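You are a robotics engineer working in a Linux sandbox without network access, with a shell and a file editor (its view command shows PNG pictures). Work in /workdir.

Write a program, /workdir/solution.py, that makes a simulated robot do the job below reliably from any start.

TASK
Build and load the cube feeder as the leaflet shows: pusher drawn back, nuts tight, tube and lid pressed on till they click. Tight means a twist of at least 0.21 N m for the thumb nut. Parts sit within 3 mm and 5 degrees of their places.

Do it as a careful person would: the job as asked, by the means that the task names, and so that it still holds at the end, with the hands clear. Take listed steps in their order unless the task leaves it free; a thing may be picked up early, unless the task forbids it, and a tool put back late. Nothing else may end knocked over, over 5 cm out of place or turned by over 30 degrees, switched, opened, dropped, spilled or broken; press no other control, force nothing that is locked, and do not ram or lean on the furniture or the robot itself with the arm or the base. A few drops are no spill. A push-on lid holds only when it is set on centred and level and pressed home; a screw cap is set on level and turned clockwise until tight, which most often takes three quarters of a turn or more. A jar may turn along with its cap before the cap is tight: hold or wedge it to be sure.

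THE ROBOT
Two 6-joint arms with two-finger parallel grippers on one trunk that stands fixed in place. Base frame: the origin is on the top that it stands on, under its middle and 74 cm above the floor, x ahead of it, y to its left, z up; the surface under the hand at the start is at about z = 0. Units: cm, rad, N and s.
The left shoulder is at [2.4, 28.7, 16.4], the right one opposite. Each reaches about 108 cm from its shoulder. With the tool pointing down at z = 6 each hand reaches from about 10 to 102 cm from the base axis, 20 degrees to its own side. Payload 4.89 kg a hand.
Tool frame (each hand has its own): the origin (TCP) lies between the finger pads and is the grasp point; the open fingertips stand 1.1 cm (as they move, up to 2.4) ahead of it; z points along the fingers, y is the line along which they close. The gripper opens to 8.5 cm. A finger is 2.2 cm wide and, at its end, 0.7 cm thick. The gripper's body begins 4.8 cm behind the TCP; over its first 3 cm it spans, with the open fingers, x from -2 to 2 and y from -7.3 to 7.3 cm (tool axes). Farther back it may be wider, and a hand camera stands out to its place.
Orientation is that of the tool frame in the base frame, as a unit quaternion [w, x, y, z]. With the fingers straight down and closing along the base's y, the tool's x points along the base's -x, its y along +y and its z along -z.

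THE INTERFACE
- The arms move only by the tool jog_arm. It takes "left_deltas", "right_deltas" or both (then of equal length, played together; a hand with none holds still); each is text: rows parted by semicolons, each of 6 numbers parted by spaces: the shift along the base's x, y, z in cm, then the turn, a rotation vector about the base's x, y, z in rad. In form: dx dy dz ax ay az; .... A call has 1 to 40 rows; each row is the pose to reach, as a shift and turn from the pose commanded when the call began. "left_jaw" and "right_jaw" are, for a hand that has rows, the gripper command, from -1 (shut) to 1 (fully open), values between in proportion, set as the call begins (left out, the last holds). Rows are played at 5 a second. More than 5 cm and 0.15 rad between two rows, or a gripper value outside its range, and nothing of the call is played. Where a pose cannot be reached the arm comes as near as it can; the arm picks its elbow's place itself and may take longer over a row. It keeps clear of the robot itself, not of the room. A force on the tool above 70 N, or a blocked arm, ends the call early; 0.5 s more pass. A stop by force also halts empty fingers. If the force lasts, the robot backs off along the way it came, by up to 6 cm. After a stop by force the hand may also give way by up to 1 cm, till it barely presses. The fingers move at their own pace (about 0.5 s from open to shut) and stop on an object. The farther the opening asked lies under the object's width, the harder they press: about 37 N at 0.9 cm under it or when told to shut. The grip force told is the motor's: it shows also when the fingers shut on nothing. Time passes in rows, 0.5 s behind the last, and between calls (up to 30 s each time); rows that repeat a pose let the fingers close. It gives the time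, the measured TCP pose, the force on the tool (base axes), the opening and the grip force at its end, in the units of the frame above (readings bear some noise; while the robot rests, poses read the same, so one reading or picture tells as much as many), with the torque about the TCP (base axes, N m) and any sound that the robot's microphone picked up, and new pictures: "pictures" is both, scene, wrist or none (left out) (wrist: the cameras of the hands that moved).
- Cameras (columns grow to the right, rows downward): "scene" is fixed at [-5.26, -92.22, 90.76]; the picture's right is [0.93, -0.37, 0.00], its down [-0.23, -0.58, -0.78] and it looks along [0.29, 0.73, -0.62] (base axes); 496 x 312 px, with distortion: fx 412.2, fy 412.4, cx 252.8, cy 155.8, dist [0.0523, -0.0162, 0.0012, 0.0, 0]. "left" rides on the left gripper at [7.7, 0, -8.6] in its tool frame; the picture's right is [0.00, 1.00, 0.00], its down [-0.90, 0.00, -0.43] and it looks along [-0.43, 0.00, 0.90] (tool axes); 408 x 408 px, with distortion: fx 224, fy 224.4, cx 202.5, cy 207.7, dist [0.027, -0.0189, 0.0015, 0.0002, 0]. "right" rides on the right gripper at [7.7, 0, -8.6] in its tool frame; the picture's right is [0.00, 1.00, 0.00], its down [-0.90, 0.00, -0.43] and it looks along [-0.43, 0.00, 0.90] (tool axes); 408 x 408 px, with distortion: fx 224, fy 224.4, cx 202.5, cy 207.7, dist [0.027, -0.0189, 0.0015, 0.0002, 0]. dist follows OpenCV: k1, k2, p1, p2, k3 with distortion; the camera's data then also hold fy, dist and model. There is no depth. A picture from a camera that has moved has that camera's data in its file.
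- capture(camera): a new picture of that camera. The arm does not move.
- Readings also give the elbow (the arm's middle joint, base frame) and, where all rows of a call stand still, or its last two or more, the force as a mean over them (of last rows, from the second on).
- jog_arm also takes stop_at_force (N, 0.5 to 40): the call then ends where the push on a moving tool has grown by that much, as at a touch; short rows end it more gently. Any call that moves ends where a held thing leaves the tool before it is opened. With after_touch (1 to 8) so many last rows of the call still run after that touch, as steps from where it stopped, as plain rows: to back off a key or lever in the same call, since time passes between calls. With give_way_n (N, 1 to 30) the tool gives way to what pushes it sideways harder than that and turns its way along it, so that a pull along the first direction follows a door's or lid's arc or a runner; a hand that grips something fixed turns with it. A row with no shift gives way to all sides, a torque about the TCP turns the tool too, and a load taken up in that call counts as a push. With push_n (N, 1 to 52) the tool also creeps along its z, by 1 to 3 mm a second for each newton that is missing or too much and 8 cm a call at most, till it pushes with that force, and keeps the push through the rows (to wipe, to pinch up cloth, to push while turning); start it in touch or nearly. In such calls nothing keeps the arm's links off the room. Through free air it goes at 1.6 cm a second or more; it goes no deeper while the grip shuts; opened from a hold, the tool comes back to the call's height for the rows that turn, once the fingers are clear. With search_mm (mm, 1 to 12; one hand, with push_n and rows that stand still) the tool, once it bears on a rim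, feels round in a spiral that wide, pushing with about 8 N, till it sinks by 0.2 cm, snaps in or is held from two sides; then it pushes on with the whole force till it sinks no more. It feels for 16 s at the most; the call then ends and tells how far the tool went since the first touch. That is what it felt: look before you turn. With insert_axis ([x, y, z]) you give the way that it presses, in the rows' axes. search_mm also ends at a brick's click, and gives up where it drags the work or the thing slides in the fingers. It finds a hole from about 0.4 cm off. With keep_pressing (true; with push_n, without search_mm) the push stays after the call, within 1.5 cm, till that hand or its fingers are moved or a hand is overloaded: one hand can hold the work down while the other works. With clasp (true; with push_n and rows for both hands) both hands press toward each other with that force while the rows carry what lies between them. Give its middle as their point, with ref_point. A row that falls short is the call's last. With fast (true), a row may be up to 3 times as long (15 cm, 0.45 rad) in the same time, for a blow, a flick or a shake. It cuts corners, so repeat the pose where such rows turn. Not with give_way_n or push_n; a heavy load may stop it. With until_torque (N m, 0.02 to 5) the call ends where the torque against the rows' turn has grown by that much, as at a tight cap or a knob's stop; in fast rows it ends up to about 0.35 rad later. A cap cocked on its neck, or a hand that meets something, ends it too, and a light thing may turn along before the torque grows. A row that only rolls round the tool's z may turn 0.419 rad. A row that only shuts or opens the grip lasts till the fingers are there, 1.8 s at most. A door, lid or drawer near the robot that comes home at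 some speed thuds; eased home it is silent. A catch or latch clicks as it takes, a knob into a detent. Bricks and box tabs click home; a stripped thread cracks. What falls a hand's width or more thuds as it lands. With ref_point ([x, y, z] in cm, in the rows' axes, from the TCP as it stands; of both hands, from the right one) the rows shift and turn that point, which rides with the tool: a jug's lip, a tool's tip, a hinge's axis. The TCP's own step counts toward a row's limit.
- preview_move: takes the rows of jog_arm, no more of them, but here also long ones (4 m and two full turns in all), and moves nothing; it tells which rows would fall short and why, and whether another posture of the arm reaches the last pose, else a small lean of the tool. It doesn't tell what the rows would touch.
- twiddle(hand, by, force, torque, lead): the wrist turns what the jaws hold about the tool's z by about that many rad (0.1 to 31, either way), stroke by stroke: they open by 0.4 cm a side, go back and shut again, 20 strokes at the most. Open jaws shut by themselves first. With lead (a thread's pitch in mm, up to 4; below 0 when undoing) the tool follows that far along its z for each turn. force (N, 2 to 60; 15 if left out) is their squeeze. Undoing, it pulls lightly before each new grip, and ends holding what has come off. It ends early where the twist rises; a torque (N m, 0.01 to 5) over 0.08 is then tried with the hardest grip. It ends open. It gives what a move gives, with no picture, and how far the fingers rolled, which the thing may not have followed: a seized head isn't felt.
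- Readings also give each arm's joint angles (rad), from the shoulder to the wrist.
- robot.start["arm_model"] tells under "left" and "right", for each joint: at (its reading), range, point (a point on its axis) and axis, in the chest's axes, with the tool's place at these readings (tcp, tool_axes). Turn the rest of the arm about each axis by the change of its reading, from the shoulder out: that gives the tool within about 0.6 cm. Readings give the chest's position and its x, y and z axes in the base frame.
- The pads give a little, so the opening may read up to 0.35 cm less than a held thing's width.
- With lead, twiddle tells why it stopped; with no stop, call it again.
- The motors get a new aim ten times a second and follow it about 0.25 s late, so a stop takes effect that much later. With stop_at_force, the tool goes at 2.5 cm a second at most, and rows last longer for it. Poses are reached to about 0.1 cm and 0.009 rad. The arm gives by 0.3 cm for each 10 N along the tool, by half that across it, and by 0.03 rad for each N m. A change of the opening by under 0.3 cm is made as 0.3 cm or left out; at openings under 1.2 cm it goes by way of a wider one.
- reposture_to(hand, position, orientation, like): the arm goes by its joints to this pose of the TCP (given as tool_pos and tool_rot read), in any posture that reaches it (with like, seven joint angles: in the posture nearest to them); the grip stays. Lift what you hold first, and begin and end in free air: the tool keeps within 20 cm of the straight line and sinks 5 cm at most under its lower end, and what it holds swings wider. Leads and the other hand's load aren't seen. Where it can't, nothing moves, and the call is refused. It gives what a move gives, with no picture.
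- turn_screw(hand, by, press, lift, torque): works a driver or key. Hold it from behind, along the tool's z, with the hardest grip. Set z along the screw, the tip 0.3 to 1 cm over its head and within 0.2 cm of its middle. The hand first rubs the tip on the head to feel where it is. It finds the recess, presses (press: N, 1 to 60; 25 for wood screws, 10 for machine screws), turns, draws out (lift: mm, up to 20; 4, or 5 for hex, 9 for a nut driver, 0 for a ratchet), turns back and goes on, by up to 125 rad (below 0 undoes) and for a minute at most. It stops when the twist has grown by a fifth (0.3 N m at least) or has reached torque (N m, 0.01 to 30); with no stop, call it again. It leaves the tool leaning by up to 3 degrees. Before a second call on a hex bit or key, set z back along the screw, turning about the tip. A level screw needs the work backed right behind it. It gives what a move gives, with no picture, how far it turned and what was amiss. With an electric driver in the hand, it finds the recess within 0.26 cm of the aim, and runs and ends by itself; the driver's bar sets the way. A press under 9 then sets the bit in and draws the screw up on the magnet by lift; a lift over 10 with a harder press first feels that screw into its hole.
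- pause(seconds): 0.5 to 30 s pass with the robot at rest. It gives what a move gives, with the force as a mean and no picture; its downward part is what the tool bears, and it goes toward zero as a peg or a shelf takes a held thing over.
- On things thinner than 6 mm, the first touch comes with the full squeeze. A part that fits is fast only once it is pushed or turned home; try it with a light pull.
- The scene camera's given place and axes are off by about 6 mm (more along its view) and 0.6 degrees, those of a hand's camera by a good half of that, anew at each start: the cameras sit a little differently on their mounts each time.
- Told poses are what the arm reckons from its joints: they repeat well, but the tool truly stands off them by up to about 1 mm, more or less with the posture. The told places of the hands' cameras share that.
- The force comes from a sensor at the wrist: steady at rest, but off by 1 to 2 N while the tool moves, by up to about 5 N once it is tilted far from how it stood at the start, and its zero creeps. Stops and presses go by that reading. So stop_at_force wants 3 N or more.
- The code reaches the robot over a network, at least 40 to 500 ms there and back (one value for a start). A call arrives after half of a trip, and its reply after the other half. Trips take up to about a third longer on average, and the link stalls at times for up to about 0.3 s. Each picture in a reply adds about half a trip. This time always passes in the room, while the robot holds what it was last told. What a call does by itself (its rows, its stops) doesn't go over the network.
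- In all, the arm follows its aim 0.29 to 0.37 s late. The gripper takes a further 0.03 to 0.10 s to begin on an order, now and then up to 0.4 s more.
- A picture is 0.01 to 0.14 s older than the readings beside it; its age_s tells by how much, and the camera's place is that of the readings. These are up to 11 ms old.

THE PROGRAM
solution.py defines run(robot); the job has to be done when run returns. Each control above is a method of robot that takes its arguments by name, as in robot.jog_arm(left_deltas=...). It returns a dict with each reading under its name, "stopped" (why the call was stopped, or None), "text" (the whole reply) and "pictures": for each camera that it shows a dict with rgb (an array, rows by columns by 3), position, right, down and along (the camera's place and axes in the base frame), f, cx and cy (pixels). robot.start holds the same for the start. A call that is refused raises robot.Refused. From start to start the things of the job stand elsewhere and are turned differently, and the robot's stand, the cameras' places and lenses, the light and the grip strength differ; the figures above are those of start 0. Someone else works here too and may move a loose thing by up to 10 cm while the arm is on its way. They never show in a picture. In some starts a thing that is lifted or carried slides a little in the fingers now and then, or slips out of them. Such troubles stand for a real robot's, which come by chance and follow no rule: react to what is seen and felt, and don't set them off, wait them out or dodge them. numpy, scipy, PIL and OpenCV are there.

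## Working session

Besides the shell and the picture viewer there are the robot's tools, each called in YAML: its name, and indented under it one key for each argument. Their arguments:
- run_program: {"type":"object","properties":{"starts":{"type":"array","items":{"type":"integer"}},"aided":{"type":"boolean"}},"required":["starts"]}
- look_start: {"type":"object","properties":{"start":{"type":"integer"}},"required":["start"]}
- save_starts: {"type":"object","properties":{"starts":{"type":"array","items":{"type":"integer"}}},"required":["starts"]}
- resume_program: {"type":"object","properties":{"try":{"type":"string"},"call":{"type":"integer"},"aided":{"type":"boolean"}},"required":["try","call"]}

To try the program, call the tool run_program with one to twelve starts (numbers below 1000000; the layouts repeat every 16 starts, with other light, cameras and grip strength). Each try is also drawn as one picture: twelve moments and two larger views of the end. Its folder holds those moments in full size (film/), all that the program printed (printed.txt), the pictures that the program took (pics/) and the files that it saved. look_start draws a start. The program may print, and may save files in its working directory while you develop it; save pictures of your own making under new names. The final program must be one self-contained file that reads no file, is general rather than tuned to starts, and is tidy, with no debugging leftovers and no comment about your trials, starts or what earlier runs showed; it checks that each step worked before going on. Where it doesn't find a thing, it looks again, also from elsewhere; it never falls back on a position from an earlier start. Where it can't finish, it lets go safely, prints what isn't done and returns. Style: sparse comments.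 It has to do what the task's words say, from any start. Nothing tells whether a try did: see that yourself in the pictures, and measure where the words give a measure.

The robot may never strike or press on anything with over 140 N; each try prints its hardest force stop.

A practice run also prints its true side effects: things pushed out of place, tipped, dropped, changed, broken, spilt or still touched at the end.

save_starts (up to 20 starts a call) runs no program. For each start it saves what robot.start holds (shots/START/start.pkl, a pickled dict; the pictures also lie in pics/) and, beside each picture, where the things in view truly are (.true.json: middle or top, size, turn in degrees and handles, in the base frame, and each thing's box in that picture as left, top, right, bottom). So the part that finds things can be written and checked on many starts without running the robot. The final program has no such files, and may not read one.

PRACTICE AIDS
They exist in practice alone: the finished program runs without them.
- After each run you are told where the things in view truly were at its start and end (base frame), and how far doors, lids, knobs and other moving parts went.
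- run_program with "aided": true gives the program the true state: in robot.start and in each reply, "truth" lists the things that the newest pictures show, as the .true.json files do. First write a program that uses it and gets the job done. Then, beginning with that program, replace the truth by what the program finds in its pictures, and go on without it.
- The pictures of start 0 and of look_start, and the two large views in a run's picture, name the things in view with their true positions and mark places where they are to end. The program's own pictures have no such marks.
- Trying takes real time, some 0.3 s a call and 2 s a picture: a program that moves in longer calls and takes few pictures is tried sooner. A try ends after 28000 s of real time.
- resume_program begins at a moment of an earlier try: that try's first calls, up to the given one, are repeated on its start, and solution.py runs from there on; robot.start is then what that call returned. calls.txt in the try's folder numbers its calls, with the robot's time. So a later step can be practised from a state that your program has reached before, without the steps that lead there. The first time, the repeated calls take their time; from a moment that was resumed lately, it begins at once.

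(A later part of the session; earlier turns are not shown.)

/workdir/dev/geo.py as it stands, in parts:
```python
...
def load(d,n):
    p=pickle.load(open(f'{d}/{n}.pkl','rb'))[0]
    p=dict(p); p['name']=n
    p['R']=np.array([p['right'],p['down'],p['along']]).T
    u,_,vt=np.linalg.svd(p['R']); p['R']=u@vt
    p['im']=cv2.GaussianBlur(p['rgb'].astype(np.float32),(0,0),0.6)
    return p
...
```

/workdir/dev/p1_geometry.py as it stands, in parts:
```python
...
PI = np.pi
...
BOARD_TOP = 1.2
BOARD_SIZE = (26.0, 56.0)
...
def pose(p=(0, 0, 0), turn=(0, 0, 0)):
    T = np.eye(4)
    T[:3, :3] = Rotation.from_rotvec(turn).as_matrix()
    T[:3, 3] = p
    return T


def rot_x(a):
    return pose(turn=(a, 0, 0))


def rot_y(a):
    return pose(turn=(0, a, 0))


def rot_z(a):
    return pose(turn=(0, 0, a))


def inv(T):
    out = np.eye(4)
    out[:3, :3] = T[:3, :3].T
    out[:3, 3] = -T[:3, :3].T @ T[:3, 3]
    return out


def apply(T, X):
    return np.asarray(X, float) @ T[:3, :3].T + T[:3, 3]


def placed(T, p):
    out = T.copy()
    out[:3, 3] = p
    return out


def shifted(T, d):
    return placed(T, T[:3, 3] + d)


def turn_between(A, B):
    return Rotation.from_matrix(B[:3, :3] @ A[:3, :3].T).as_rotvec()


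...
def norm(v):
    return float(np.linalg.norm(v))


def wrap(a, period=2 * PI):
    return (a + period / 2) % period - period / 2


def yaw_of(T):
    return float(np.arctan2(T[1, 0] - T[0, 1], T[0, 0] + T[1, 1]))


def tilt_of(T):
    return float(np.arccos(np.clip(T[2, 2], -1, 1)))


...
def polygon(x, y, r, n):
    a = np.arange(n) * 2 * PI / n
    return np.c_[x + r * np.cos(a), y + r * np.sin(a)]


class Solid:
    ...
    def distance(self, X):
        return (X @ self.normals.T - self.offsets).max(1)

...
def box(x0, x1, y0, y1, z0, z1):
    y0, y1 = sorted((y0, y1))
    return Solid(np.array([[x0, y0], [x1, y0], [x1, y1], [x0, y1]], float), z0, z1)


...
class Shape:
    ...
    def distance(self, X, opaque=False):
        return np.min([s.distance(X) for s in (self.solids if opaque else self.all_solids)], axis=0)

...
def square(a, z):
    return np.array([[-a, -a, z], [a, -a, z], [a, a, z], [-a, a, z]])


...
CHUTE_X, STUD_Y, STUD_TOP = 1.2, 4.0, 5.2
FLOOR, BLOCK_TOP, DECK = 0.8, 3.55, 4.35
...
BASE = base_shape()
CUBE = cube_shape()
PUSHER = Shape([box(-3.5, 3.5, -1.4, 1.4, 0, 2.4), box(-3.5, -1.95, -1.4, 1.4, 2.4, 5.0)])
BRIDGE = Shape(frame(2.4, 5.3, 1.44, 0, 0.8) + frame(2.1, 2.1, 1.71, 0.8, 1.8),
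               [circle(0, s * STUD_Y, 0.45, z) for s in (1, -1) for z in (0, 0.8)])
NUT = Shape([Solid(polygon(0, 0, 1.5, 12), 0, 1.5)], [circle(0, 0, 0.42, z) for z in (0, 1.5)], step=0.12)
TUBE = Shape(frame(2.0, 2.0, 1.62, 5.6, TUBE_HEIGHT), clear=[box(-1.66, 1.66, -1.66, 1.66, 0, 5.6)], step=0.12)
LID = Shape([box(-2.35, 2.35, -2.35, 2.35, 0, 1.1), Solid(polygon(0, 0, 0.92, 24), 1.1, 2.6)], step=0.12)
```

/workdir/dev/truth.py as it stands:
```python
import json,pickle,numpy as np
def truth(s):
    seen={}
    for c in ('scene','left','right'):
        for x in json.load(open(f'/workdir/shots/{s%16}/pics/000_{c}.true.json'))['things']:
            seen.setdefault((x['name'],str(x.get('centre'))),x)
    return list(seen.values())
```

View /workdir/m.png

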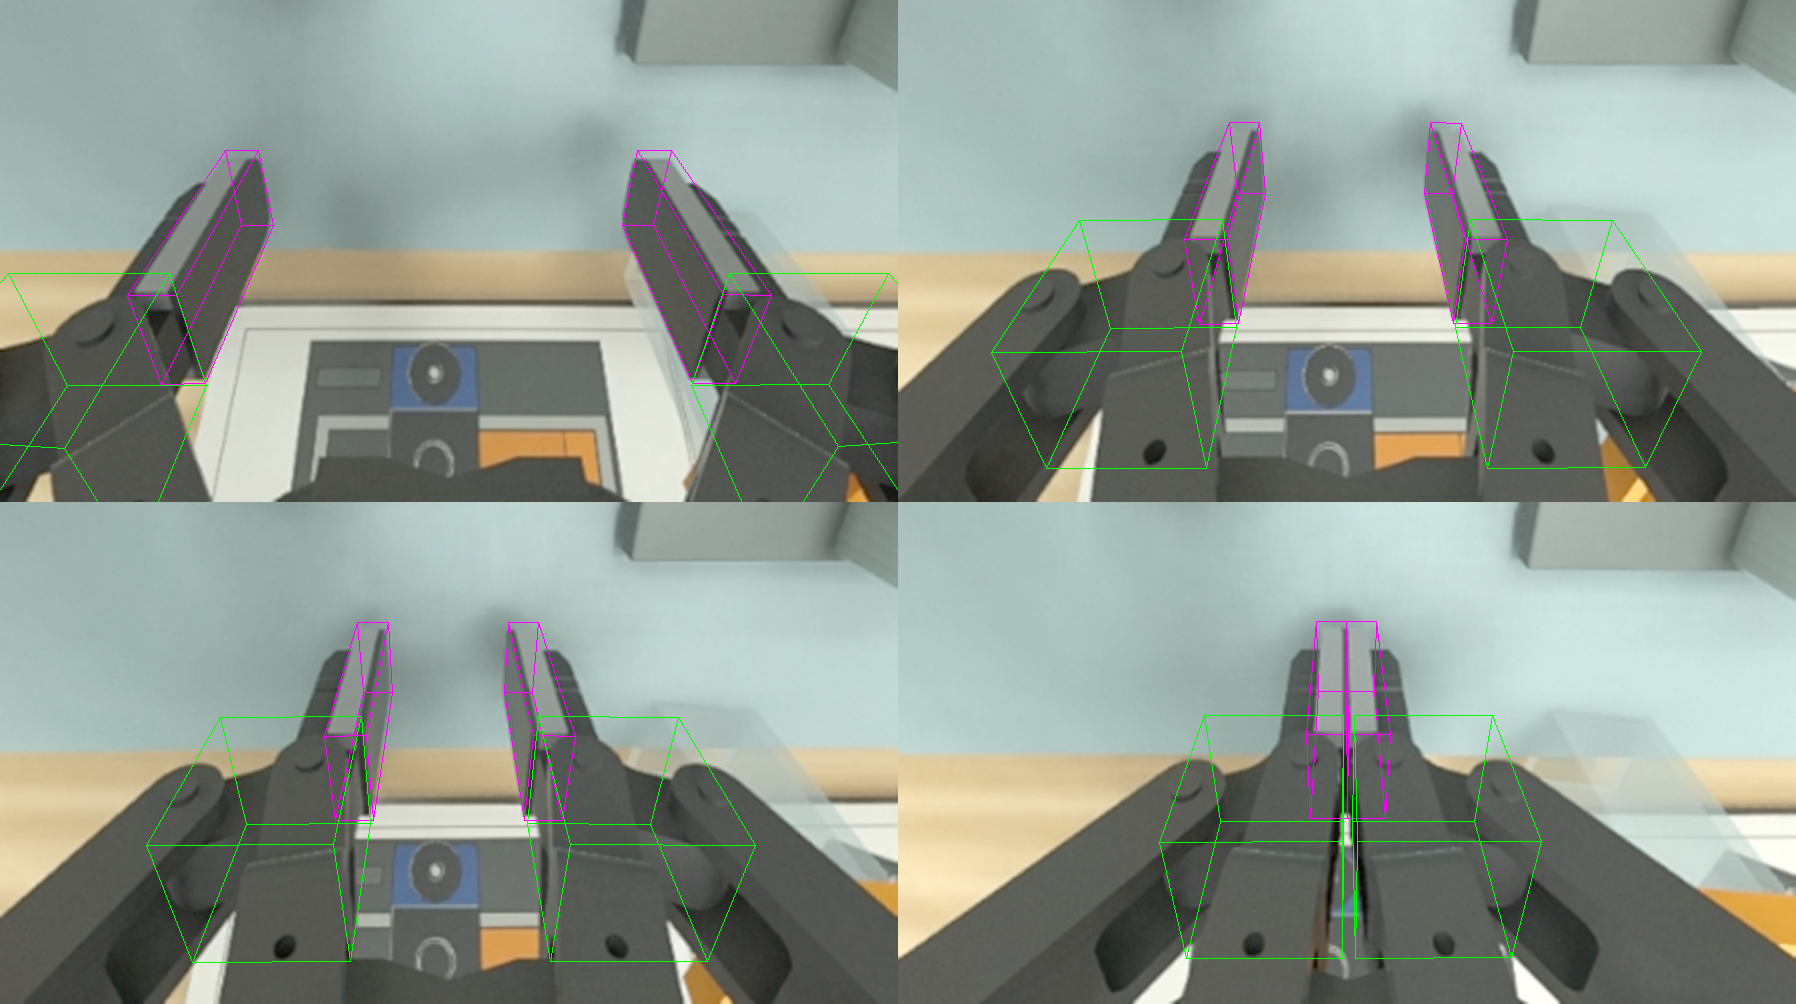

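```bash
cd /workdir/dev; cat >> p1_geometry.py <<'E'


def spins(n):
    return [rot_z(2 * PI * k / n) for k in range(n)]


def about_middle(shape, turns):
    return [pose(shape.middle) @ R @ pose(-shape.middle) for R in turns]


class Part:
    """A loose part. Its rests are the ways in which it may lie, each with the step and span of its turn."""

    def __init__(self, name, shape, colour, symmetries, rests):
        self.name, self.shape, self.colour = name, shape, colour
        self.symmetries = about_middle(shape, symmetries)
        self.rests = [rot_z(np.radians(a)) @ R for R, step, span in rests for a in np.arange(0, span, step)]
        self.pose = None
        self.fitted = False

    def most_upright(self, T):
        return max((T @ S for S in self.symmetries), key=lambda P: round(P[2, 2], 3))


def kit_parts():
    level, side, over = np.eye(4), rot_x(PI / 2), rot_x(PI)
    cube_faces = [level, over, side, rot_x(-PI / 2), rot_y(PI / 2), rot_y(-PI / 2)]
    parts = [
        Part("pusher", PUSHER, "orange", spins(1),
             [(R, 12, 360) for R in (level, side, rot_x(-PI / 2), rot_y(-PI / 2), rot_y(PI / 2), rot_y(PI + 0.45))]),
        Part("bridge", BRIDGE, "blue", spins(2),
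             [(level, 10, 180), (over, 10, 180), (side, 15, 360), (rot_y(PI / 2), 12, 360), (rot_x(PI + 0.3), 12, 360)]),
        Part("tube", TUBE, "orange", spins(4), [(level, 10, 90), (over, 10, 90), (rot_x(PI / 2 - 0.06), 12, 360)]),
        Part("lid", LID, "dark", spins(4), [(level, 10, 90), (over, 10, 90), (side, 20, 360), (rot_x(2.3), 20, 360)])]
    for name in ("first nut", "second nut"):
        parts.append(Part(name, NUT, "dark", spins(12) + [S @ over for S in spins(12)],
                          [(level, 10, 30), (rot_x(0.45), 45, 360), (rot_x(0.9), 30, 360), (side, 30, 180)]))
    for colour in ("red", "yellow", "green"):
        parts.append(Part(colour + " cube", CUBE, colour, [F @ S for F in cube_faces for S in spins(4)],
                          [(level, 10, 90), (rot_x(0.5), 20, 360)]))
    return {part.name: part for part in parts}


# ---------------------------------------------------------------- the gripper

FULL_OPEN = 8.5
CAMERA = pose((7.7, 0, -8.6)) @ rot_y(-0.4445) @ rot_z(PI / 2)


def reach_of(width):
    """How far the fingertips stand ahead of the TCP at this opening."""
    return np.sqrt(5.7 ** 2 - (width / 2 - 0.6) ** 2) - 3.33


def finger_solids(width):
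    y, tip = width / 2, reach_of(width)
    out = []
    for s in (1, -1):
        out += [box(-1.1, 1.1, s * y, s * (y + 0.75), tip - 3.75, tip),
                box(-0.75, 0.75, s * (y + 0.7), s * (y + 1.45), tip - 4.5, tip - 1.2),
                box(-1.9, 1.9, s * y, s * (y + 2.0), tip - 6.5, tip - 3.9),
                box(-1.4, 1.4, s * (y + 1.5), s * (y + 3.2), tip - 7.0, tip - 4.9)]
    return out


def skin(solid, step):
    low, high = solid.corners.min(0), solid.corners.max(0)
    axes = [np.linspace(a, b, int(np.ceil((b - a) / step)) + 1) for a, b in zip(low, high)]
    X = np.array(list(itertools.product(*axes)))
    return X[np.abs(solid.distance(X)) < 1e-6]


def ring_points(r, heights):
    return np.vstack([np.c_[polygon(0, 0, r, 12), np.full(12, z)] for z in heights])


HAND_BODY = np.vstack([skin(box(-2, 2, -7.3, 7.3, -9, -4.8), 2.0), skin(box(2, 10.5, -3, 3, -13, -7.2), 2.0),
                       ring_points(4.3, (-8, -11, -14, -17)), ring_points(6.0, (-20, -24, -28))])


def hand_points(width):
    steps = (0.55, 1.1, 1.5, 2.0) * 2
    return np.vstack([skin(s, step) for s, step in zip(finger_solids(width), steps)] + [HAND_BODY])
E
cat > p2_vision.py <<'E'


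# ---------------------------------------------------------------- pictures

class Eye:
    """What has been learnt about a hand camera: its mount error, lens scale and the board's colour in it."""

    def __init__(self):
        self.mount, self.zoom, self.tint = np.eye(4), 1.0, None


def step_up(x, width):
    return np.clip(0.5 + x / width, 0, 1)


class View:
    def __init__(self, picture, tool, width, eye):
        self.tool, self.width, self.eye = tool, width, eye
        self.lens = [float(picture[k]) for k in ("f", "fy", "cx", "cy")] + list(picture["dist"])
        u, _, vt = np.linalg.svd(np.array([picture["right"], picture["down"], picture["along"]], float).T)
        self.told = pose(picture["position"])
        self.told[:3, :3] = u @ vt
        self.image = cv2.GaussianBlur(np.asarray(picture["rgb"], np.float32), (0, 0), 0.6)
        self.size = np.array(self.image.shape[1::-1])
        self.fingers = finger_solids(width)
        self.free = self._free_pixels()
        self.masks = self._classify()

    @property
    def camera(self):
        return self.told @ self.eye.mount

    def project(self, X):
        f, fy, cx, cy, k1, k2, p1, p2, k3 = self.lens
        Y = apply(inv(self.camera), np.atleast_2d(X))
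        depth = np.maximum(Y[:, 2], 0.3)
        x, y = Y[:, 0] / depth, Y[:, 1] / depth
        r2 = np.minimum(x * x + y * y, 2.0)
        g = 1 + r2 * (k1 + r2 * (k2 + r2 * k3))
        return np.c_[f * (x * g + 2 * p1 * x * y + p2 * (r2 + 2 * x * x)),
                     fy * (y * g + p1 * (r2 + 2 * y * y) + 2 * p2 * x * y)] * self.eye.zoom + (cx, cy)

    def point_at(self, uv, z):
        f, fy, cx, cy = self.lens[:4]
        K = np.array([[f * self.eye.zoom, 0, cx], [0, fy * self.eye.zoom, cy], [0, 0, 1]])
        xy = cv2.undistortPoints(np.array([[uv]], float), K, np.array(self.lens[4:], float))[0, 0]
        origin, ray = self.camera[:3, 3], self.camera[:3, :3] @ np.r_[xy, 1]
        return origin + ray * (z - origin[2]) / min(ray[2], -0.05)

    def scale_at(self, point):
        return self.lens[0] / max(apply(inv(self.camera), point)[2], 1.0)

    def draw(self, solids, T):
        mask = np.zeros(self.image.shape[:2], np.uint8)
        uv = np.clip(self.project(apply(T, np.vstack([s.corners for s in solids]))), -2000, 2000)
        for corners in np.split(uv, np.cumsum([len(s.corners) for s in solids])[:-1]):
            cv2.fillConvexPoly(mask, cv2.convexHull(np.round(corners * 16).astype(np.int32)), 1, shift=4)
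        return mask

    def lookup(self, mask, uv):
        ij = np.round(uv).astype(int)
        inside = ((ij >= 3) & (ij < self.size - 3)).all(1)
        ij = np.clip(ij, 0, self.size - 1)
        return np.where(inside, mask[ij[:, 1], ij[:, 0]], 0)

    def sees(self, X):
        return self.lookup(self.free, self.project(X)) > 0

    def _free_pixels(self):
        flanks = [box(-1, 1, s * self.width / 2, s * 16, -6, reach_of(self.width) - 4.4) for s in (1, -1)]
        hand = self.draw(self.fingers + flanks, self.tool)
        hand[int(0.92 * self.size[1]):] = 1
        return 1 - cv2.dilate(hand, np.ones((9, 9), np.uint8))

    def _classify(self):
        """Soft masks of the kit's colours, from log colour ratios taken against the board's."""
        logs = np.log(cv2.GaussianBlur(self.image, (0, 0), 0.5) + 4)
        u, v, light = logs[..., 0] - logs[..., 1], logs[..., 2] - logs[..., 1], logs.mean(2)
        usable = (self.free > 0) & (light > 4.0)
        if self.eye.tint is None:
            counts, us, vs = np.histogram2d(u[usable], v[usable], 20, [(-0.4, -0.04), (-0.25, 0.2)])
            i, j = np.unravel_index(cv2.GaussianBlur(counts, (0, 0), 1).argmax(), counts.shape)
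            self.eye.tint = np.array([us[i:i + 2].mean(), vs[j:j + 2].mean()])
        board = usable & (np.hypot(u - self.eye.tint[0], v - self.eye.tint[1]) < 0.05)
        if board.sum() > 8000:
            self.eye.tint = np.array([np.median(u[board]), np.median(v[board])])
        u, v = u - self.eye.tint[0], v - self.eye.tint[1]
        ground = board | (usable & (np.hypot(u - 0.32, v + 0.33) < 0.1))
        light = light - (np.median(light[ground]) if ground.sum() > 500 else 5.0)
        around = cv2.morphologyEx(np.minimum(light, 0.05), cv2.MORPH_CLOSE, np.ones((61, 61), np.uint8))
        shade = np.maximum(around, -0.3) - light
        grey = step_up(v + 0.2, 0.08) * step_up(0.16 - v, 0.08) * step_up(u + 0.12, 0.08) * step_up(0.36 - u, 0.08)
        masks = {
            "blue": step_up(v - 0.14, 0.1),
            "green": step_up(-u - 0.17, 0.15) * step_up(-v - 0.14, 0.1),
            "red": step_up(u - 0.58, 0.2) * step_up(v + 0.42, 0.1),
            "yellow": step_up(-v - 0.62, 0.15) * step_up(0.45 - u, 0.06) * step_up(u + 0.05, 0.1),
            "orange": step_up(-v - 0.54, 0.12) * step_up(u - 0.37, 0.06),
            "dark": grey * step_up(shade - 0.42 + 2 * (np.minimum(u, 0.14) - 0.06), 0.15),
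            "white": grey * step_up(u - 0.06, 0.04) * step_up(light + 0.12, 0.15),
            "board": step_up(0.075 - np.hypot(u, v), 0.04) * step_up(0.6 - shade, 0.15),
            "wood": step_up(0.15 - np.hypot(u - 0.32, v + 0.33), 0.05)}
        return {name: mask.astype(np.float32) for name, mask in masks.items()}


# ---------------------------------------------------------------- model fitting

def visible_edges(view, shape, T, blockers, held):
    """The model's edge points that show in this view, with their pixels and their normals there."""
    X, eye = apply(T, shape.points), view.camera[:3, 3]
    uv = view.project(X)
    keep = np.flatnonzero(view.lookup(np.ones_like(view.free) if held else view.free, uv))
    own_eye = apply(inv(T), eye)
    P = shape.points[keep]
    ray = (P - own_eye) / np.linalg.norm(P - own_eye, axis=1)[:, None]
    hidden = shape.blocks(P, own_eye) | (shape.smooth[keep] & (shape.distance(P + 0.03 * ray, True) < 0))
    keep = keep[~hidden]
    for other, place in blockers:
        back = inv(place)
        keep = keep[~other.blocks(apply(back, X[keep]), apply(back, eye), 0.1)]
    if held:
        back = inv(view.tool)
        for finger in view.fingers:
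            keep = keep[~finger.blocks(apply(back, X[keep]), apply(back, eye), 0.1)]
    along = view.project(X[keep] + 0.02 * shape.tangents[keep] @ T[:3, :3].T) - uv[keep]
    length = np.linalg.norm(along, axis=1)
    long = length > 0.006 * view.scale_at(T[:3, 3])
    normals = np.c_[-along[long, 1], along[long, 0]] / length[long, None]
    return X[keep[long]], uv[keep[long]], normals


def nearest_edges(image, uv, normals, reach, falling):
    """Offset and strength of the best step in the image along each normal."""
    s = np.arange(-reach - 1, reach + 1.01, 0.25)
    tangents = normals[:, ::-1] * (-1, 1)
    line = uv[:, None] + s[None, :, None] * normals[:, None]
    profile = sum(cv2.remap(image, (line + k * tangents[:, None]).astype(np.float32), None, cv2.INTER_CUBIC,
                            borderMode=cv2.BORDER_REPLICATE) for k in (-1, 0, 1)) / 3
    change = profile[:, :-4] - profile[:, 4:]
    g = 60 * change if falling else np.linalg.norm(change, axis=2)
    s = s[2:-2]
    peak = (g[:, 1:-1] >= g[:, :-2]) & (g[:, 1:-1] > g[:, 2:])
    merit = np.where(peak, np.sqrt(np.maximum(g[:, 1:-1], 0)) * np.exp(-(s[1:-1] / reach) ** 2), 0)
    i, j = np.arange(len(uv)), merit.argmax(1) + 1
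    a, b, c = g[i, j - 1], g[i, j], g[i, j + 1]
    offset = s[j] + 0.125 * np.clip((a - c) / np.minimum(a - 2 * b + c, -1e-6), -1, 1)
    return offset, np.where(merit.max(1) > 0, b, 0)


def measure(view, shape, T, reach, colour=None, blockers=(), held=False):
    """Edge offsets in pixels, their weights, and how they change with the point's place.

    With a colour, only the outline is matched, to that colour's mask."""
    X, uv, normals = visible_edges(view, shape, T, blockers, held)
    if colour and len(X):
        mask = view.draw(shape.solids, T)
        side = view.lookup(mask, uv - 1.5 * normals).astype(int) - view.lookup(mask, uv + 1.5 * normals)
        X, uv, normals = X[side != 0], uv[side != 0], (normals * side[:, None])[side != 0]
    if not len(X):
        return X, np.zeros(0), np.zeros(0), np.zeros((0, 3)), np.zeros(0)
    offset, strength = nearest_edges(view.masks[colour] if colour else view.image, uv, normals, reach, bool(colour))
    Y = apply(inv(view.camera), X)
    radial = (normals * Y[:, :2]).sum(1) / Y[:, 2]
    slope = (np.c_[normals, -radial] * (view.lens[0] / Y[:, 2:])) @ view.camera[:3, :3].T
    return X, offset, np.clip((strength - 3) / 10, 0, 1), slope, radial * view.lens[0]


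def robust_step(J, offset, weight, reach, prior, pull):
    """Least squares that discounts stray edges. The prior is a weight matrix that draws the step to pull."""
    step = np.zeros(J.shape[1])
    for scale in (reach, 0.5 * reach, 0.3 * reach, 0.3 * reach):
        w = weight / (1 + ((offset - J @ step) / scale) ** 2)
        step = np.linalg.solve(J.T @ (J * w[:, None]) + prior, J.T @ (w * offset) + prior @ pull)
    return step


def nudged(T, pivot, step):
    return pose(pivot + step[:3], step[3:6]) @ pose(-pivot) @ T


LOOSE = (3, 3, 1, 0.4, 0.4, 1)
FLAT = (3, 3, 0.004, 0.0003, 0.0003, 1)


def align(shape, T, views, reaches, spread=LOOSE, anchor=None, axes=np.eye(3), **options):
    """Moves the model onto the pictures' edges, held near anchor by spread (shifts, turns) along axes."""
    anchor = T if anchor is None else anchor
    A = np.kron(np.eye(2), axes)
    prior = A @ np.diag(1 / np.square(spread)) @ A.T
    for reach in reaches:
        pivot = apply(T, shape.middle)
        X, offset, weight, slope, _ = map(np.concatenate, zip(*[measure(v, shape, T, reach, **options) for v in views]))
        J = np.c_[slope, np.cross(X - pivot, slope)]
        pull = np.r_[apply(anchor, shape.middle) - pivot, turn_between(T, anchor)]
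        T = nudged(T, pivot, robust_step(J, offset, weight, reach, prior, pull))
    return T


def support(shape, T, views, **options):
    """The share of the model's visible edges that the pictures bear out."""
    _, offset, weight, _, _ = map(np.concatenate, zip(*[measure(v, shape, T, 1.5, **options) for v in views]))
    return float((np.minimum(2 * weight, 1) * np.exp(-(offset / 0.9) ** 2)).sum() / max(len(offset), 25))


def stencil(view, shape, T):
    """The model's silhouette and a band around it."""
    inside = view.draw(shape.solids, T)
    size = 2 * int(np.clip(0.35 * view.scale_at(T[:3, 3]), 2, 6)) + 1
    return inside, cv2.dilate(inside, np.ones((size, size), np.uint8)) - inside


def open_pixels(view, blockers):
    free = view.free
    for other, place in blockers:
        free = free & (1 - view.draw(other.solids, place))
    return free


def coverage(part, T, views, blockers=()):
    """How well the silhouette is filled with the part's colour, less what spills over: 1 at best."""
    scores = []
    for view in views:
        free, mask = open_pixels(view, blockers) > 0, view.masks[part.colour]
        inside, band = (m > 0 for m in stencil(view, part.shape, T))
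        if (inside & free).sum() > max(20, 0.4 * inside.sum()) and (band & free).any():
            scores.append(mask[inside & free].mean() - mask[band & free].mean())
    return float(np.mean(scores)) if scores else 0.0


def rest_at(shape, R, xy, floor):
    corners = apply(R, shape.corners)
    middle = apply(R, shape.middle)
    return placed(R, (xy[0] - middle[0], xy[1] - middle[1], floor - corners[:, 2].min()))


def slide_to_match(part, T, view, signed, radius):
    """Shifts the model over the ground to where its silhouette best matches the mask."""
    inside, band = stencil(view, part.shape, T)
    x, y, w, h = cv2.boundingRect(inside + band)
    if inside.sum() < 10:
        return -1.0, T
    kernel = (inside / inside.sum() - band / max(band.sum(), 1))[y:y + h, x:x + w].astype(np.float32)
    centre = apply(T, np.vstack([s.corners for s in part.shape.solids]).mean(0))
    r = int(min(radius * view.scale_at(centre), 60))
    match = cv2.matchTemplate(signed[y + 60 - r:y + 60 + h + r, x + 60 - r:x + 60 + w + r], kernel, cv2.TM_CCORR)
    _, score, _, best = cv2.minMaxLoc(match)
    return score, shifted(T, view.point_at(view.project(centre)[0] + best - r, centre[2]) - centre)


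def recognise(part, views, uv, floor, blockers=(), finalists=6, seed=None):
    """The best pose of the part near pixel uv of the first view, and its score."""
    first, shape = views[0], part.shape
    mask = np.where(open_pixels(first, blockers) > 0, first.masks[part.colour], np.float32(0.3))
    mask = cv2.copyMakeBorder(mask, 60, 60, 60, 60, cv2.BORDER_CONSTANT, value=0.3)
    tried = []
    for R in part.rests:
        T = rest_at(shape, R, (0, 0), floor)
        centre = apply(T, np.vstack([s.corners for s in shape.solids]).mean(0))
        score, T = slide_to_match(part, shifted(T, first.point_at(uv, centre[2]) - centre), first, mask, 2.0)
        tried.append((score, T))
    tried = sorted(tried, key=lambda t: -t[0])[:5 * finalists]
    tried = sorted(tried, key=lambda t: -t[0] - 2 * coverage(part, t[1], views[1:], blockers))
    starts = [] if seed is None else [seed]
    for _, T in tried:
        if len(starts) < finalists and all(turn_apart(part, T, S) > 0.3 for S in starts):
            starts.append(T)
    results = []
    for T in starts:
        px = np.clip(0.6 * first.scale_at(T[:3, 3]), 4, 10)
        T = align(shape, T, views, (px, px, 0.7 * px, 0.5 * px, 2.5), colour=part.colour, blockers=blockers)
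        T = align(shape, T, views, (2.5, 2, 1.5, 1.2), blockers=blockers)
        lowest = apply(T, shape.corners)[:, 2].min()
        afloat = max(0, lowest - max(floor, BOARD_TOP) - 0.6, -0.6 - lowest)
        score = (coverage(part, T, views, blockers) + support(shape, T, views, blockers=blockers)) / 2
        results.append((score - 0.15 * afloat - 0.02 * tilt_of(part.most_upright(T)), part.most_upright(T)))
    return max(results, key=lambda r: r[0])


def turn_apart(part, A, B):
    traces = [np.sum((A @ S)[:3, :3] * B[:3, :3]) for S in part.symmetries]
    return float(np.arccos(np.clip((max(traces) - 1) / 2, -1, 1)))


def blobs(view, part, blockers=()):
    """Pixels at the middles of patches of the part's colour that are about its size."""
    mask = ((view.masks[part.colour] > 0.5) & (open_pixels(view, blockers) > 0)).astype(np.uint8)
    mask = cv2.morphologyEx(mask, cv2.MORPH_OPEN, np.ones((2, 2), np.uint8))
    count, labels, stats, middles = cv2.connectedComponentsWithStats(mask)
    full = PI * part.shape.radius ** 2
    found = []
    for k in range(1, count):
        scale = view.scale_at(view.point_at(middles[k], 2.0))
        area = stats[k, cv2.CC_STAT_AREA] / scale ** 2
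        if 0.06 * full < area < 6 * full:
            found.append(middles[k])
        if 0.9 * full < area < 6 * full:
            pixels = np.argwhere(labels == k)[:, ::-1]
            axis = np.linalg.svd(pixels - middles[k], full_matrices=False)[2][0]
            side = (pixels - middles[k]) @ axis > 0
            found += [pixels[side].mean(0), pixels[~side].mean(0)]
    return found


def calibrate(eye, shape, T, views, height_spread):
    """Fits the camera's mount and lens scale along with the pose of a thing seen from several sides."""
    anchor = T
    spread = np.r_[3, 3, height_spread, 0.01, 0.01, 1, 0.5, 0.5, 0.7, 0.01, 0.01, 0.01, 0.003]
    for reach in (8, 6, 4, 3, 2, 1.5, 1.2, 1.2):
        pivot, rows = apply(T, shape.middle), []
        for view in views:
            X, offset, weight, slope, radial = measure(view, shape, T, reach)
            own_slope, Y = slope @ view.camera[:3, :3], apply(inv(view.camera), X)
            rows.append((np.c_[slope, np.cross(X - pivot, slope), -own_slope, -np.cross(Y, own_slope), radial],
                         offset, 0.1 * weight))
        pull = np.r_[apply(anchor, shape.middle) - pivot, turn_between(T, anchor),
                     -eye.mount[:3, 3], turn_between(eye.mount, np.eye(4)), 1 - eye.zoom]
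        step = robust_step(*map(np.concatenate, zip(*rows)), reach, np.diag(1 / spread ** 2), pull)
        T = nudged(T, pivot, step)
        eye.mount = eye.mount @ pose(step[6:9], step[9:12])
        eye.zoom += step[12]
    return T


# ---------------------------------------------------------------- maps of the bench

CELL = 0.4
MAP_X, MAP_Y = np.arange(4, 76, CELL), np.arange(-70, 60, CELL)


def cell_point(i, j):
    return np.array([MAP_X[0] + CELL * i, MAP_Y[0] + CELL * j])


def ground_map(views, names, z):
    """The named colours' share as seen on the level z, and whether each cell was seen at all."""
    x, y = np.meshgrid(MAP_X, MAP_Y, indexing="ij")
    X = np.c_[x.ravel(), y.ravel(), np.full(x.size, z)]
    total, weight = np.zeros(x.size), np.zeros(x.size)
    for view in views:
        uv = view.project(X)
        eye = view.camera[:3, 3]
        w = view.lookup(view.free, uv) * ((eye[2] - z) / np.linalg.norm(X - eye, axis=1)) ** 12
        total += w * view.lookup(sum(view.masks[name] for name in names), uv)
        weight += w
    return (total / np.maximum(weight, 1e-9)).reshape(x.shape).astype(np.float32), weight.reshape(x.shape) > 0


def largest_patch(share, closing):
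    mask = cv2.morphologyEx((share > 0.5).astype(np.uint8), cv2.MORPH_OPEN, np.ones((3, 3), np.uint8))
    mask = cv2.morphologyEx(mask, cv2.MORPH_CLOSE, np.ones((closing, closing), np.uint8))
    count, labels, stats, _ = cv2.connectedComponentsWithStats(mask)
    if count < 2:
        return np.zeros((0, 2))
    return cell_point(*np.nonzero(labels == 1 + stats[1:, cv2.CC_STAT_AREA].argmax())).T


def find_board(views):
    cells = largest_patch(ground_map(views, ["board"], BOARD_TOP)[0], 9)
    if len(cells) * CELL ** 2 < 600:
        return None
    middle, sides, angle = cv2.minAreaRect(cells.astype(np.float32))
    if abs(max(sides) - BOARD_SIZE[1]) > 5:
        return None
    return pose((*middle, 0), (0, 0, wrap(np.radians(angle) + (PI / 2 if sides[0] > sides[1] else 0), PI)))


def find_leaflet(views):
    """The pose of the middle of the leaflet's lower edge, x pointing behind it."""
    cells = largest_patch(ground_map(views, ["white"], 0.0)[0], 3)
    if len(cells) * CELL ** 2 < 150:
        return None
    ys = np.unique(cells[:, 1])
    xs = np.array([cells[cells[:, 1] == y, 0].min() for y in ys])
    lines = [(slope, x - slope * y) for slope in np.arange(-0.3, 0.3, 0.01) for x, y in zip(xs[::6], ys[::6])]
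    near = max((np.abs(xs - slope * ys - x0) < 0.45 for slope, x0 in lines), key=np.sum)
    slope, x0 = np.polyfit(ys[near], xs[near], 1)
    y = (ys[near].min() + ys[near].max()) / 2
    return pose((x0 + slope * y - CELL / 2, y, 0), (0, 0, -np.arctan(slope)))


def base_guesses(views):
    """Likely poses of the base, from its dark plate and its light blocks and walls."""
    x, y = np.meshgrid(*[np.arange(-28, 29) * CELL] * 2, indexing="ij")
    layers = [ground_map(views, names, BOARD_TOP + z)[0]
              for names, z in ((["dark"], FLOOR), (["white", "blue"], BLOCK_TOP), (["white"], 1.8))]
    guesses = []
    for yaw in np.radians(np.arange(0, 360, 5)):
        a, b = x * np.cos(yaw) + y * np.sin(yaw), np.abs(y * np.cos(yaw) - x * np.sin(yaw))
        plate, middle = (np.abs(a) < 8.4) & (b < 5.6), np.abs(a - CHUTE_X) < 2.4
        rim = (np.abs(a) < 9.6) & (b < 6.8) & ~plate
        wings = plate & ~middle & (b > 2.3)
        blocks = middle & (b > 1.5) & (b < 5.3)
        walls = ~middle & (np.abs(a + 0.3) < 7.8) & (b < 2.1) & ((b > 1.5) | (np.abs(a + 0.3) > 7.15))
        pairs = ((wings, rim), (blocks, wings), (walls, wings))
        score = sum(cv2.filter2D(layer, -1, (on / on.sum() - off / off.sum()).astype(np.float32))
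                    for layer, (on, off) in zip(layers, pairs))
        i, j = np.unravel_index(score.argmax(), score.shape)
        guesses.append((score[i, j], pose((*cell_point(i, j), BOARD_TOP), (0, 0, yaw))))
    guesses.sort(key=lambda g: -g[0])
    best = [T for score, T in guesses[:2] if score > 0.7]
    return best + [T @ pose((shift, 0, 0)) @ rot_z(PI) for T in best[:1] for shift in (0, 2 * CHUTE_X)]
E
cat > tsurvey.py <<'E'
import time,sys,pickle
exec(open('p1_geometry.py').read()); exec(open('p2_vision.py').read())
from truth import truth
def mk(o,eyes):
    h,p,(t,R)=o; T=pose(t); T[:3,:3]=R; return View(p,T,8.5,eyes[h])
for s in map(int,sys.argv[1:]):
    t0=time.time(); eyes={'left':Eye(),'right':Eye()}
    O=pickle.load(open(f'../runs/007_start{s}/survey.pkl','rb')); V=[mk(O[i],eyes) for i in (2,1,0,3)]
    tr=truth(s)
    B=find_board(V); L=find_leaflet(V)
    print('==',s,'board',B[:2,3].round(1),np.degrees(yaw_of(B)).round(1),'leaflet',L[:2,3].round(1),np.degrees(yaw_of(L)).round(1))
    G=[align(BASE,T,V[:2],(5,4,3,2,1.5),(3,3,.3,.01,.01,1)) for T in base_guesses(V)]
    sc=[support(BASE,T,V[:2]) for T in G]; base=G[int(np.argmax(sc))]
    print('base',np.round(sc,2),base[:3,3].round(1),np.degrees(yaw_of(base)).round(1),tr[0]['centre'],tr[0]['yaw'],round(time.time()-t0,1))
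    blk=[(BASE,base)]
    for part in kit_parts().values():
        if part.name=='second nut': continue
        t0=time.time(); res=[]; seen=[]
        c=[(v,uv) for v in V for uv in blobs(v,part,blk)]
        c.sort(key=lambda c:norm(c[0].point_at(c[1],2)-c[0].camera[:3,3]))
        for v,uv in c:
            P=v.point_at(uv,2.5)
            if any(norm(P-q)<2 for q in seen): continue
            seen.append(P)
            vs=[v]+[w for w in V if w is not v and w.eye is v.eye and w.sees(P)[0]]
            sc,T=recognise(part,vs,uv,.9,blk,3); res.append((sc,T))
        res.sort(key=lambda r:-r[0]); out=''
        for sc,T in res[:4]:
            m=apply(T,part.shape.middle); t=min((t for t in tr if 'size' in t),key=lambda t:norm(m-t['centre']))
            out+=' | %.2f %s d%.1f t%d/%d'%(sc,t['name'][-6:],norm(m-t['centre']),np.degrees(tilt_of(T)),t['tilt'])
        print('%-11s'%part.name,len(res),'%.1fs'%(time.time()-t0),out)
E
python3 tsurvey.py 0 3 8
```

```text
== 0 board [37.3 -0.9] -2.5 leaflet [53.4  1. ] 0.0
base [0.81 0.81 0.63 0.56] [37.3 -0.9  1.6] -92.6 [37.6, -0.9, 3.8] -92.0 2.4
pusher      6 3.6s  | 0.83 pusher d0.3 t0/0 | 0.39 e tube d1.4 t99/0 | 0.32 e tube d1.7 t80/0 | 0.29 e tube d4.2 t157/0
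bridge      1 0.8s  | 0.85  plate d0.4 t0/0
tube        6 2.2s  | 0.73 e tube d0.4 t1/0 | 0.73 e tube d0.4 t1/0 | 0.72 e tube d0.4 t0/0 | 0.50 e tube d6.3 t63/0
lid         26 7.4s  | 0.80 be lid d0.5 t5/0 | 0.67 e tube d12.4 t133/0 | 0.56 e tube d9.6 t136/0 | 0.53 e tube d11.2 t108/0
first nut   64 11.9s  | 0.84 mb nut d0.3 t1/0 | 0.82 mb nut d0.2 t4/0 | 0.72 e plug d18.7 t75/90 | 0.68 e tube d11.4 t66/0
red cube    7 1.4s  | 0.82 t cube d0.5 t2/90 | 0.51 n plug d11.4 t16/90 | 0.49 n plug d14.8 t18/90 | 0.35 eaflet d15.4 t29/0
yellow cube 11 1.4s  | 0.77 t cube d0.5 t5/0 | 0.58 eaflet d14.8 t44/0 | 0.53 mb nut d16.0 t23/0 | 0.46 eaflet d12.4 t17/0
green cube  9 1.4s  | 0.76 t cube d0.4 t0/0 | 0.46 eaflet d17.8 t34/0 | 0.40 be lid d18.2 t46/0 | 0.36 n plug d1.0 t6/90
== 3 board [37. -5.] 0.0 leaflet [53.6 -5.6] 1.0
base [0.49 0.52 0.48 0.39] [42.2  2.8 -0.2] 177.7 [42.0, 2.5, 3.8] 178.0 2.0
pusher      4 2.2s  | 0.77 pusher d0.5 t5/0 | 0.36 t cube d8.8 t92/90 | 0.32 e tube d1.4 t85/0 | 0.28 e tube d1.8 t88/0
bridge      1 0.8s  | 0.85  plate d0.5 t21/21
tube        4 1.4s  | 0.61 t cube d7.6 t62/90 | 0.59 e tube d0.8 t3/0 | 0.59 e tube d0.8 t4/0 | 0.34 pusher d3.0 t86/0
lid         40 10.1s  | 0.68 be lid d0.6 t19/20 | 0.64 be lid d2.2 t86/20 | 0.59 e plug d16.7 t97/90 | 0.57 t cube d10.2 t133/90
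first nut   83 13.2s  | 0.92 eaflet d23.9 t49/0 | 0.84 mb nut d0.5 t3/0 | 0.81 mb nut d1.1 t37/0 | 0.75 eaflet d18.6 t85/0
red cube    9 1.0s  | 0.82 t cube d0.7 t3/90 | 0.57 eaflet d13.7 t42/0 | 0.46 eaflet d14.9 t43/0 | 0.43 e plug d7.4 t15/90
yellow cube 9 1.1s  | 0.73 t cube d0.8 t2/90 | 0.61 eaflet d13.9 t42/0 | 0.49 eaflet d17.2 t36/0 | 0.46  plate d10.5 t16/21
green cube  8 1.1s  | 0.74 t cube d0.6 t2/0 | 0.40 t cube d17.2 t46/90 | 0.35 n plug d1.6 t26/90 | 0.34 n plug d1.2 t14/90
== 8 board [36.8 -0. ] 0.0 leaflet [54.1  1.2] -0.8
base [0.64 0.64 0.42 0.41] [33.6  0.4  0.4] -18.6 [33.5, 0.4, 3.8] -19.0 1.4
pusher      6 2.0s  | 0.78 pusher d1.1 t84/90 | 0.56 e tube d2.4 t151/0 | 0.38 e tube d1.3 t86/0 | 0.37 e tube d1.0 t81/0
bridge      1 0.4s  | 0.73  plate d0.4 t179/0
tube        6 1.2s  | 0.80 e tube d0.4 t3/0 | 0.73 e tube d0.5 t1/0 | 0.73 e tube d0.5 t1/0 | 0.70 e tube d1.0 t8/0
lid         23 3.9s  | 0.80 be lid d0.3 t20/19 | 0.60 t cube d30.7 t138/0 | 0.59 t cube d35.6 t138/0 | 0.55 e tube d9.7 t70/0
first nut   63 6.7s  | 0.87 t cube d32.2 t41/0 | 0.87 t cube d37.9 t41/0 | 0.87 eaflet d22.9 t41/0 | 0.82 mb nut d1.7 t1/0
red cube    8 0.9s  | 0.78 t cube d0.4 t2/0 | 0.48 pusher d5.7 t43/90 | 0.43 pusher d6.6 t7/90 | 0.41 pusher d5.4 t16/90
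yellow cube 12 1.1s  | 0.79 t cube d0.5 t3/0 | 0.63 eaflet d12.4 t39/0 | 0.59 eaflet d15.4 t44/0 | 0.57 pusher d8.9 t24/90
green cube  9 1.2s  | 0.78 t cube d0.5 t1/0 | 0.55 eaflet d19.4 t38/0 | 0.40 t cube d18.9 t42/0 | 0.38 n plug d1.9 t34/90
```

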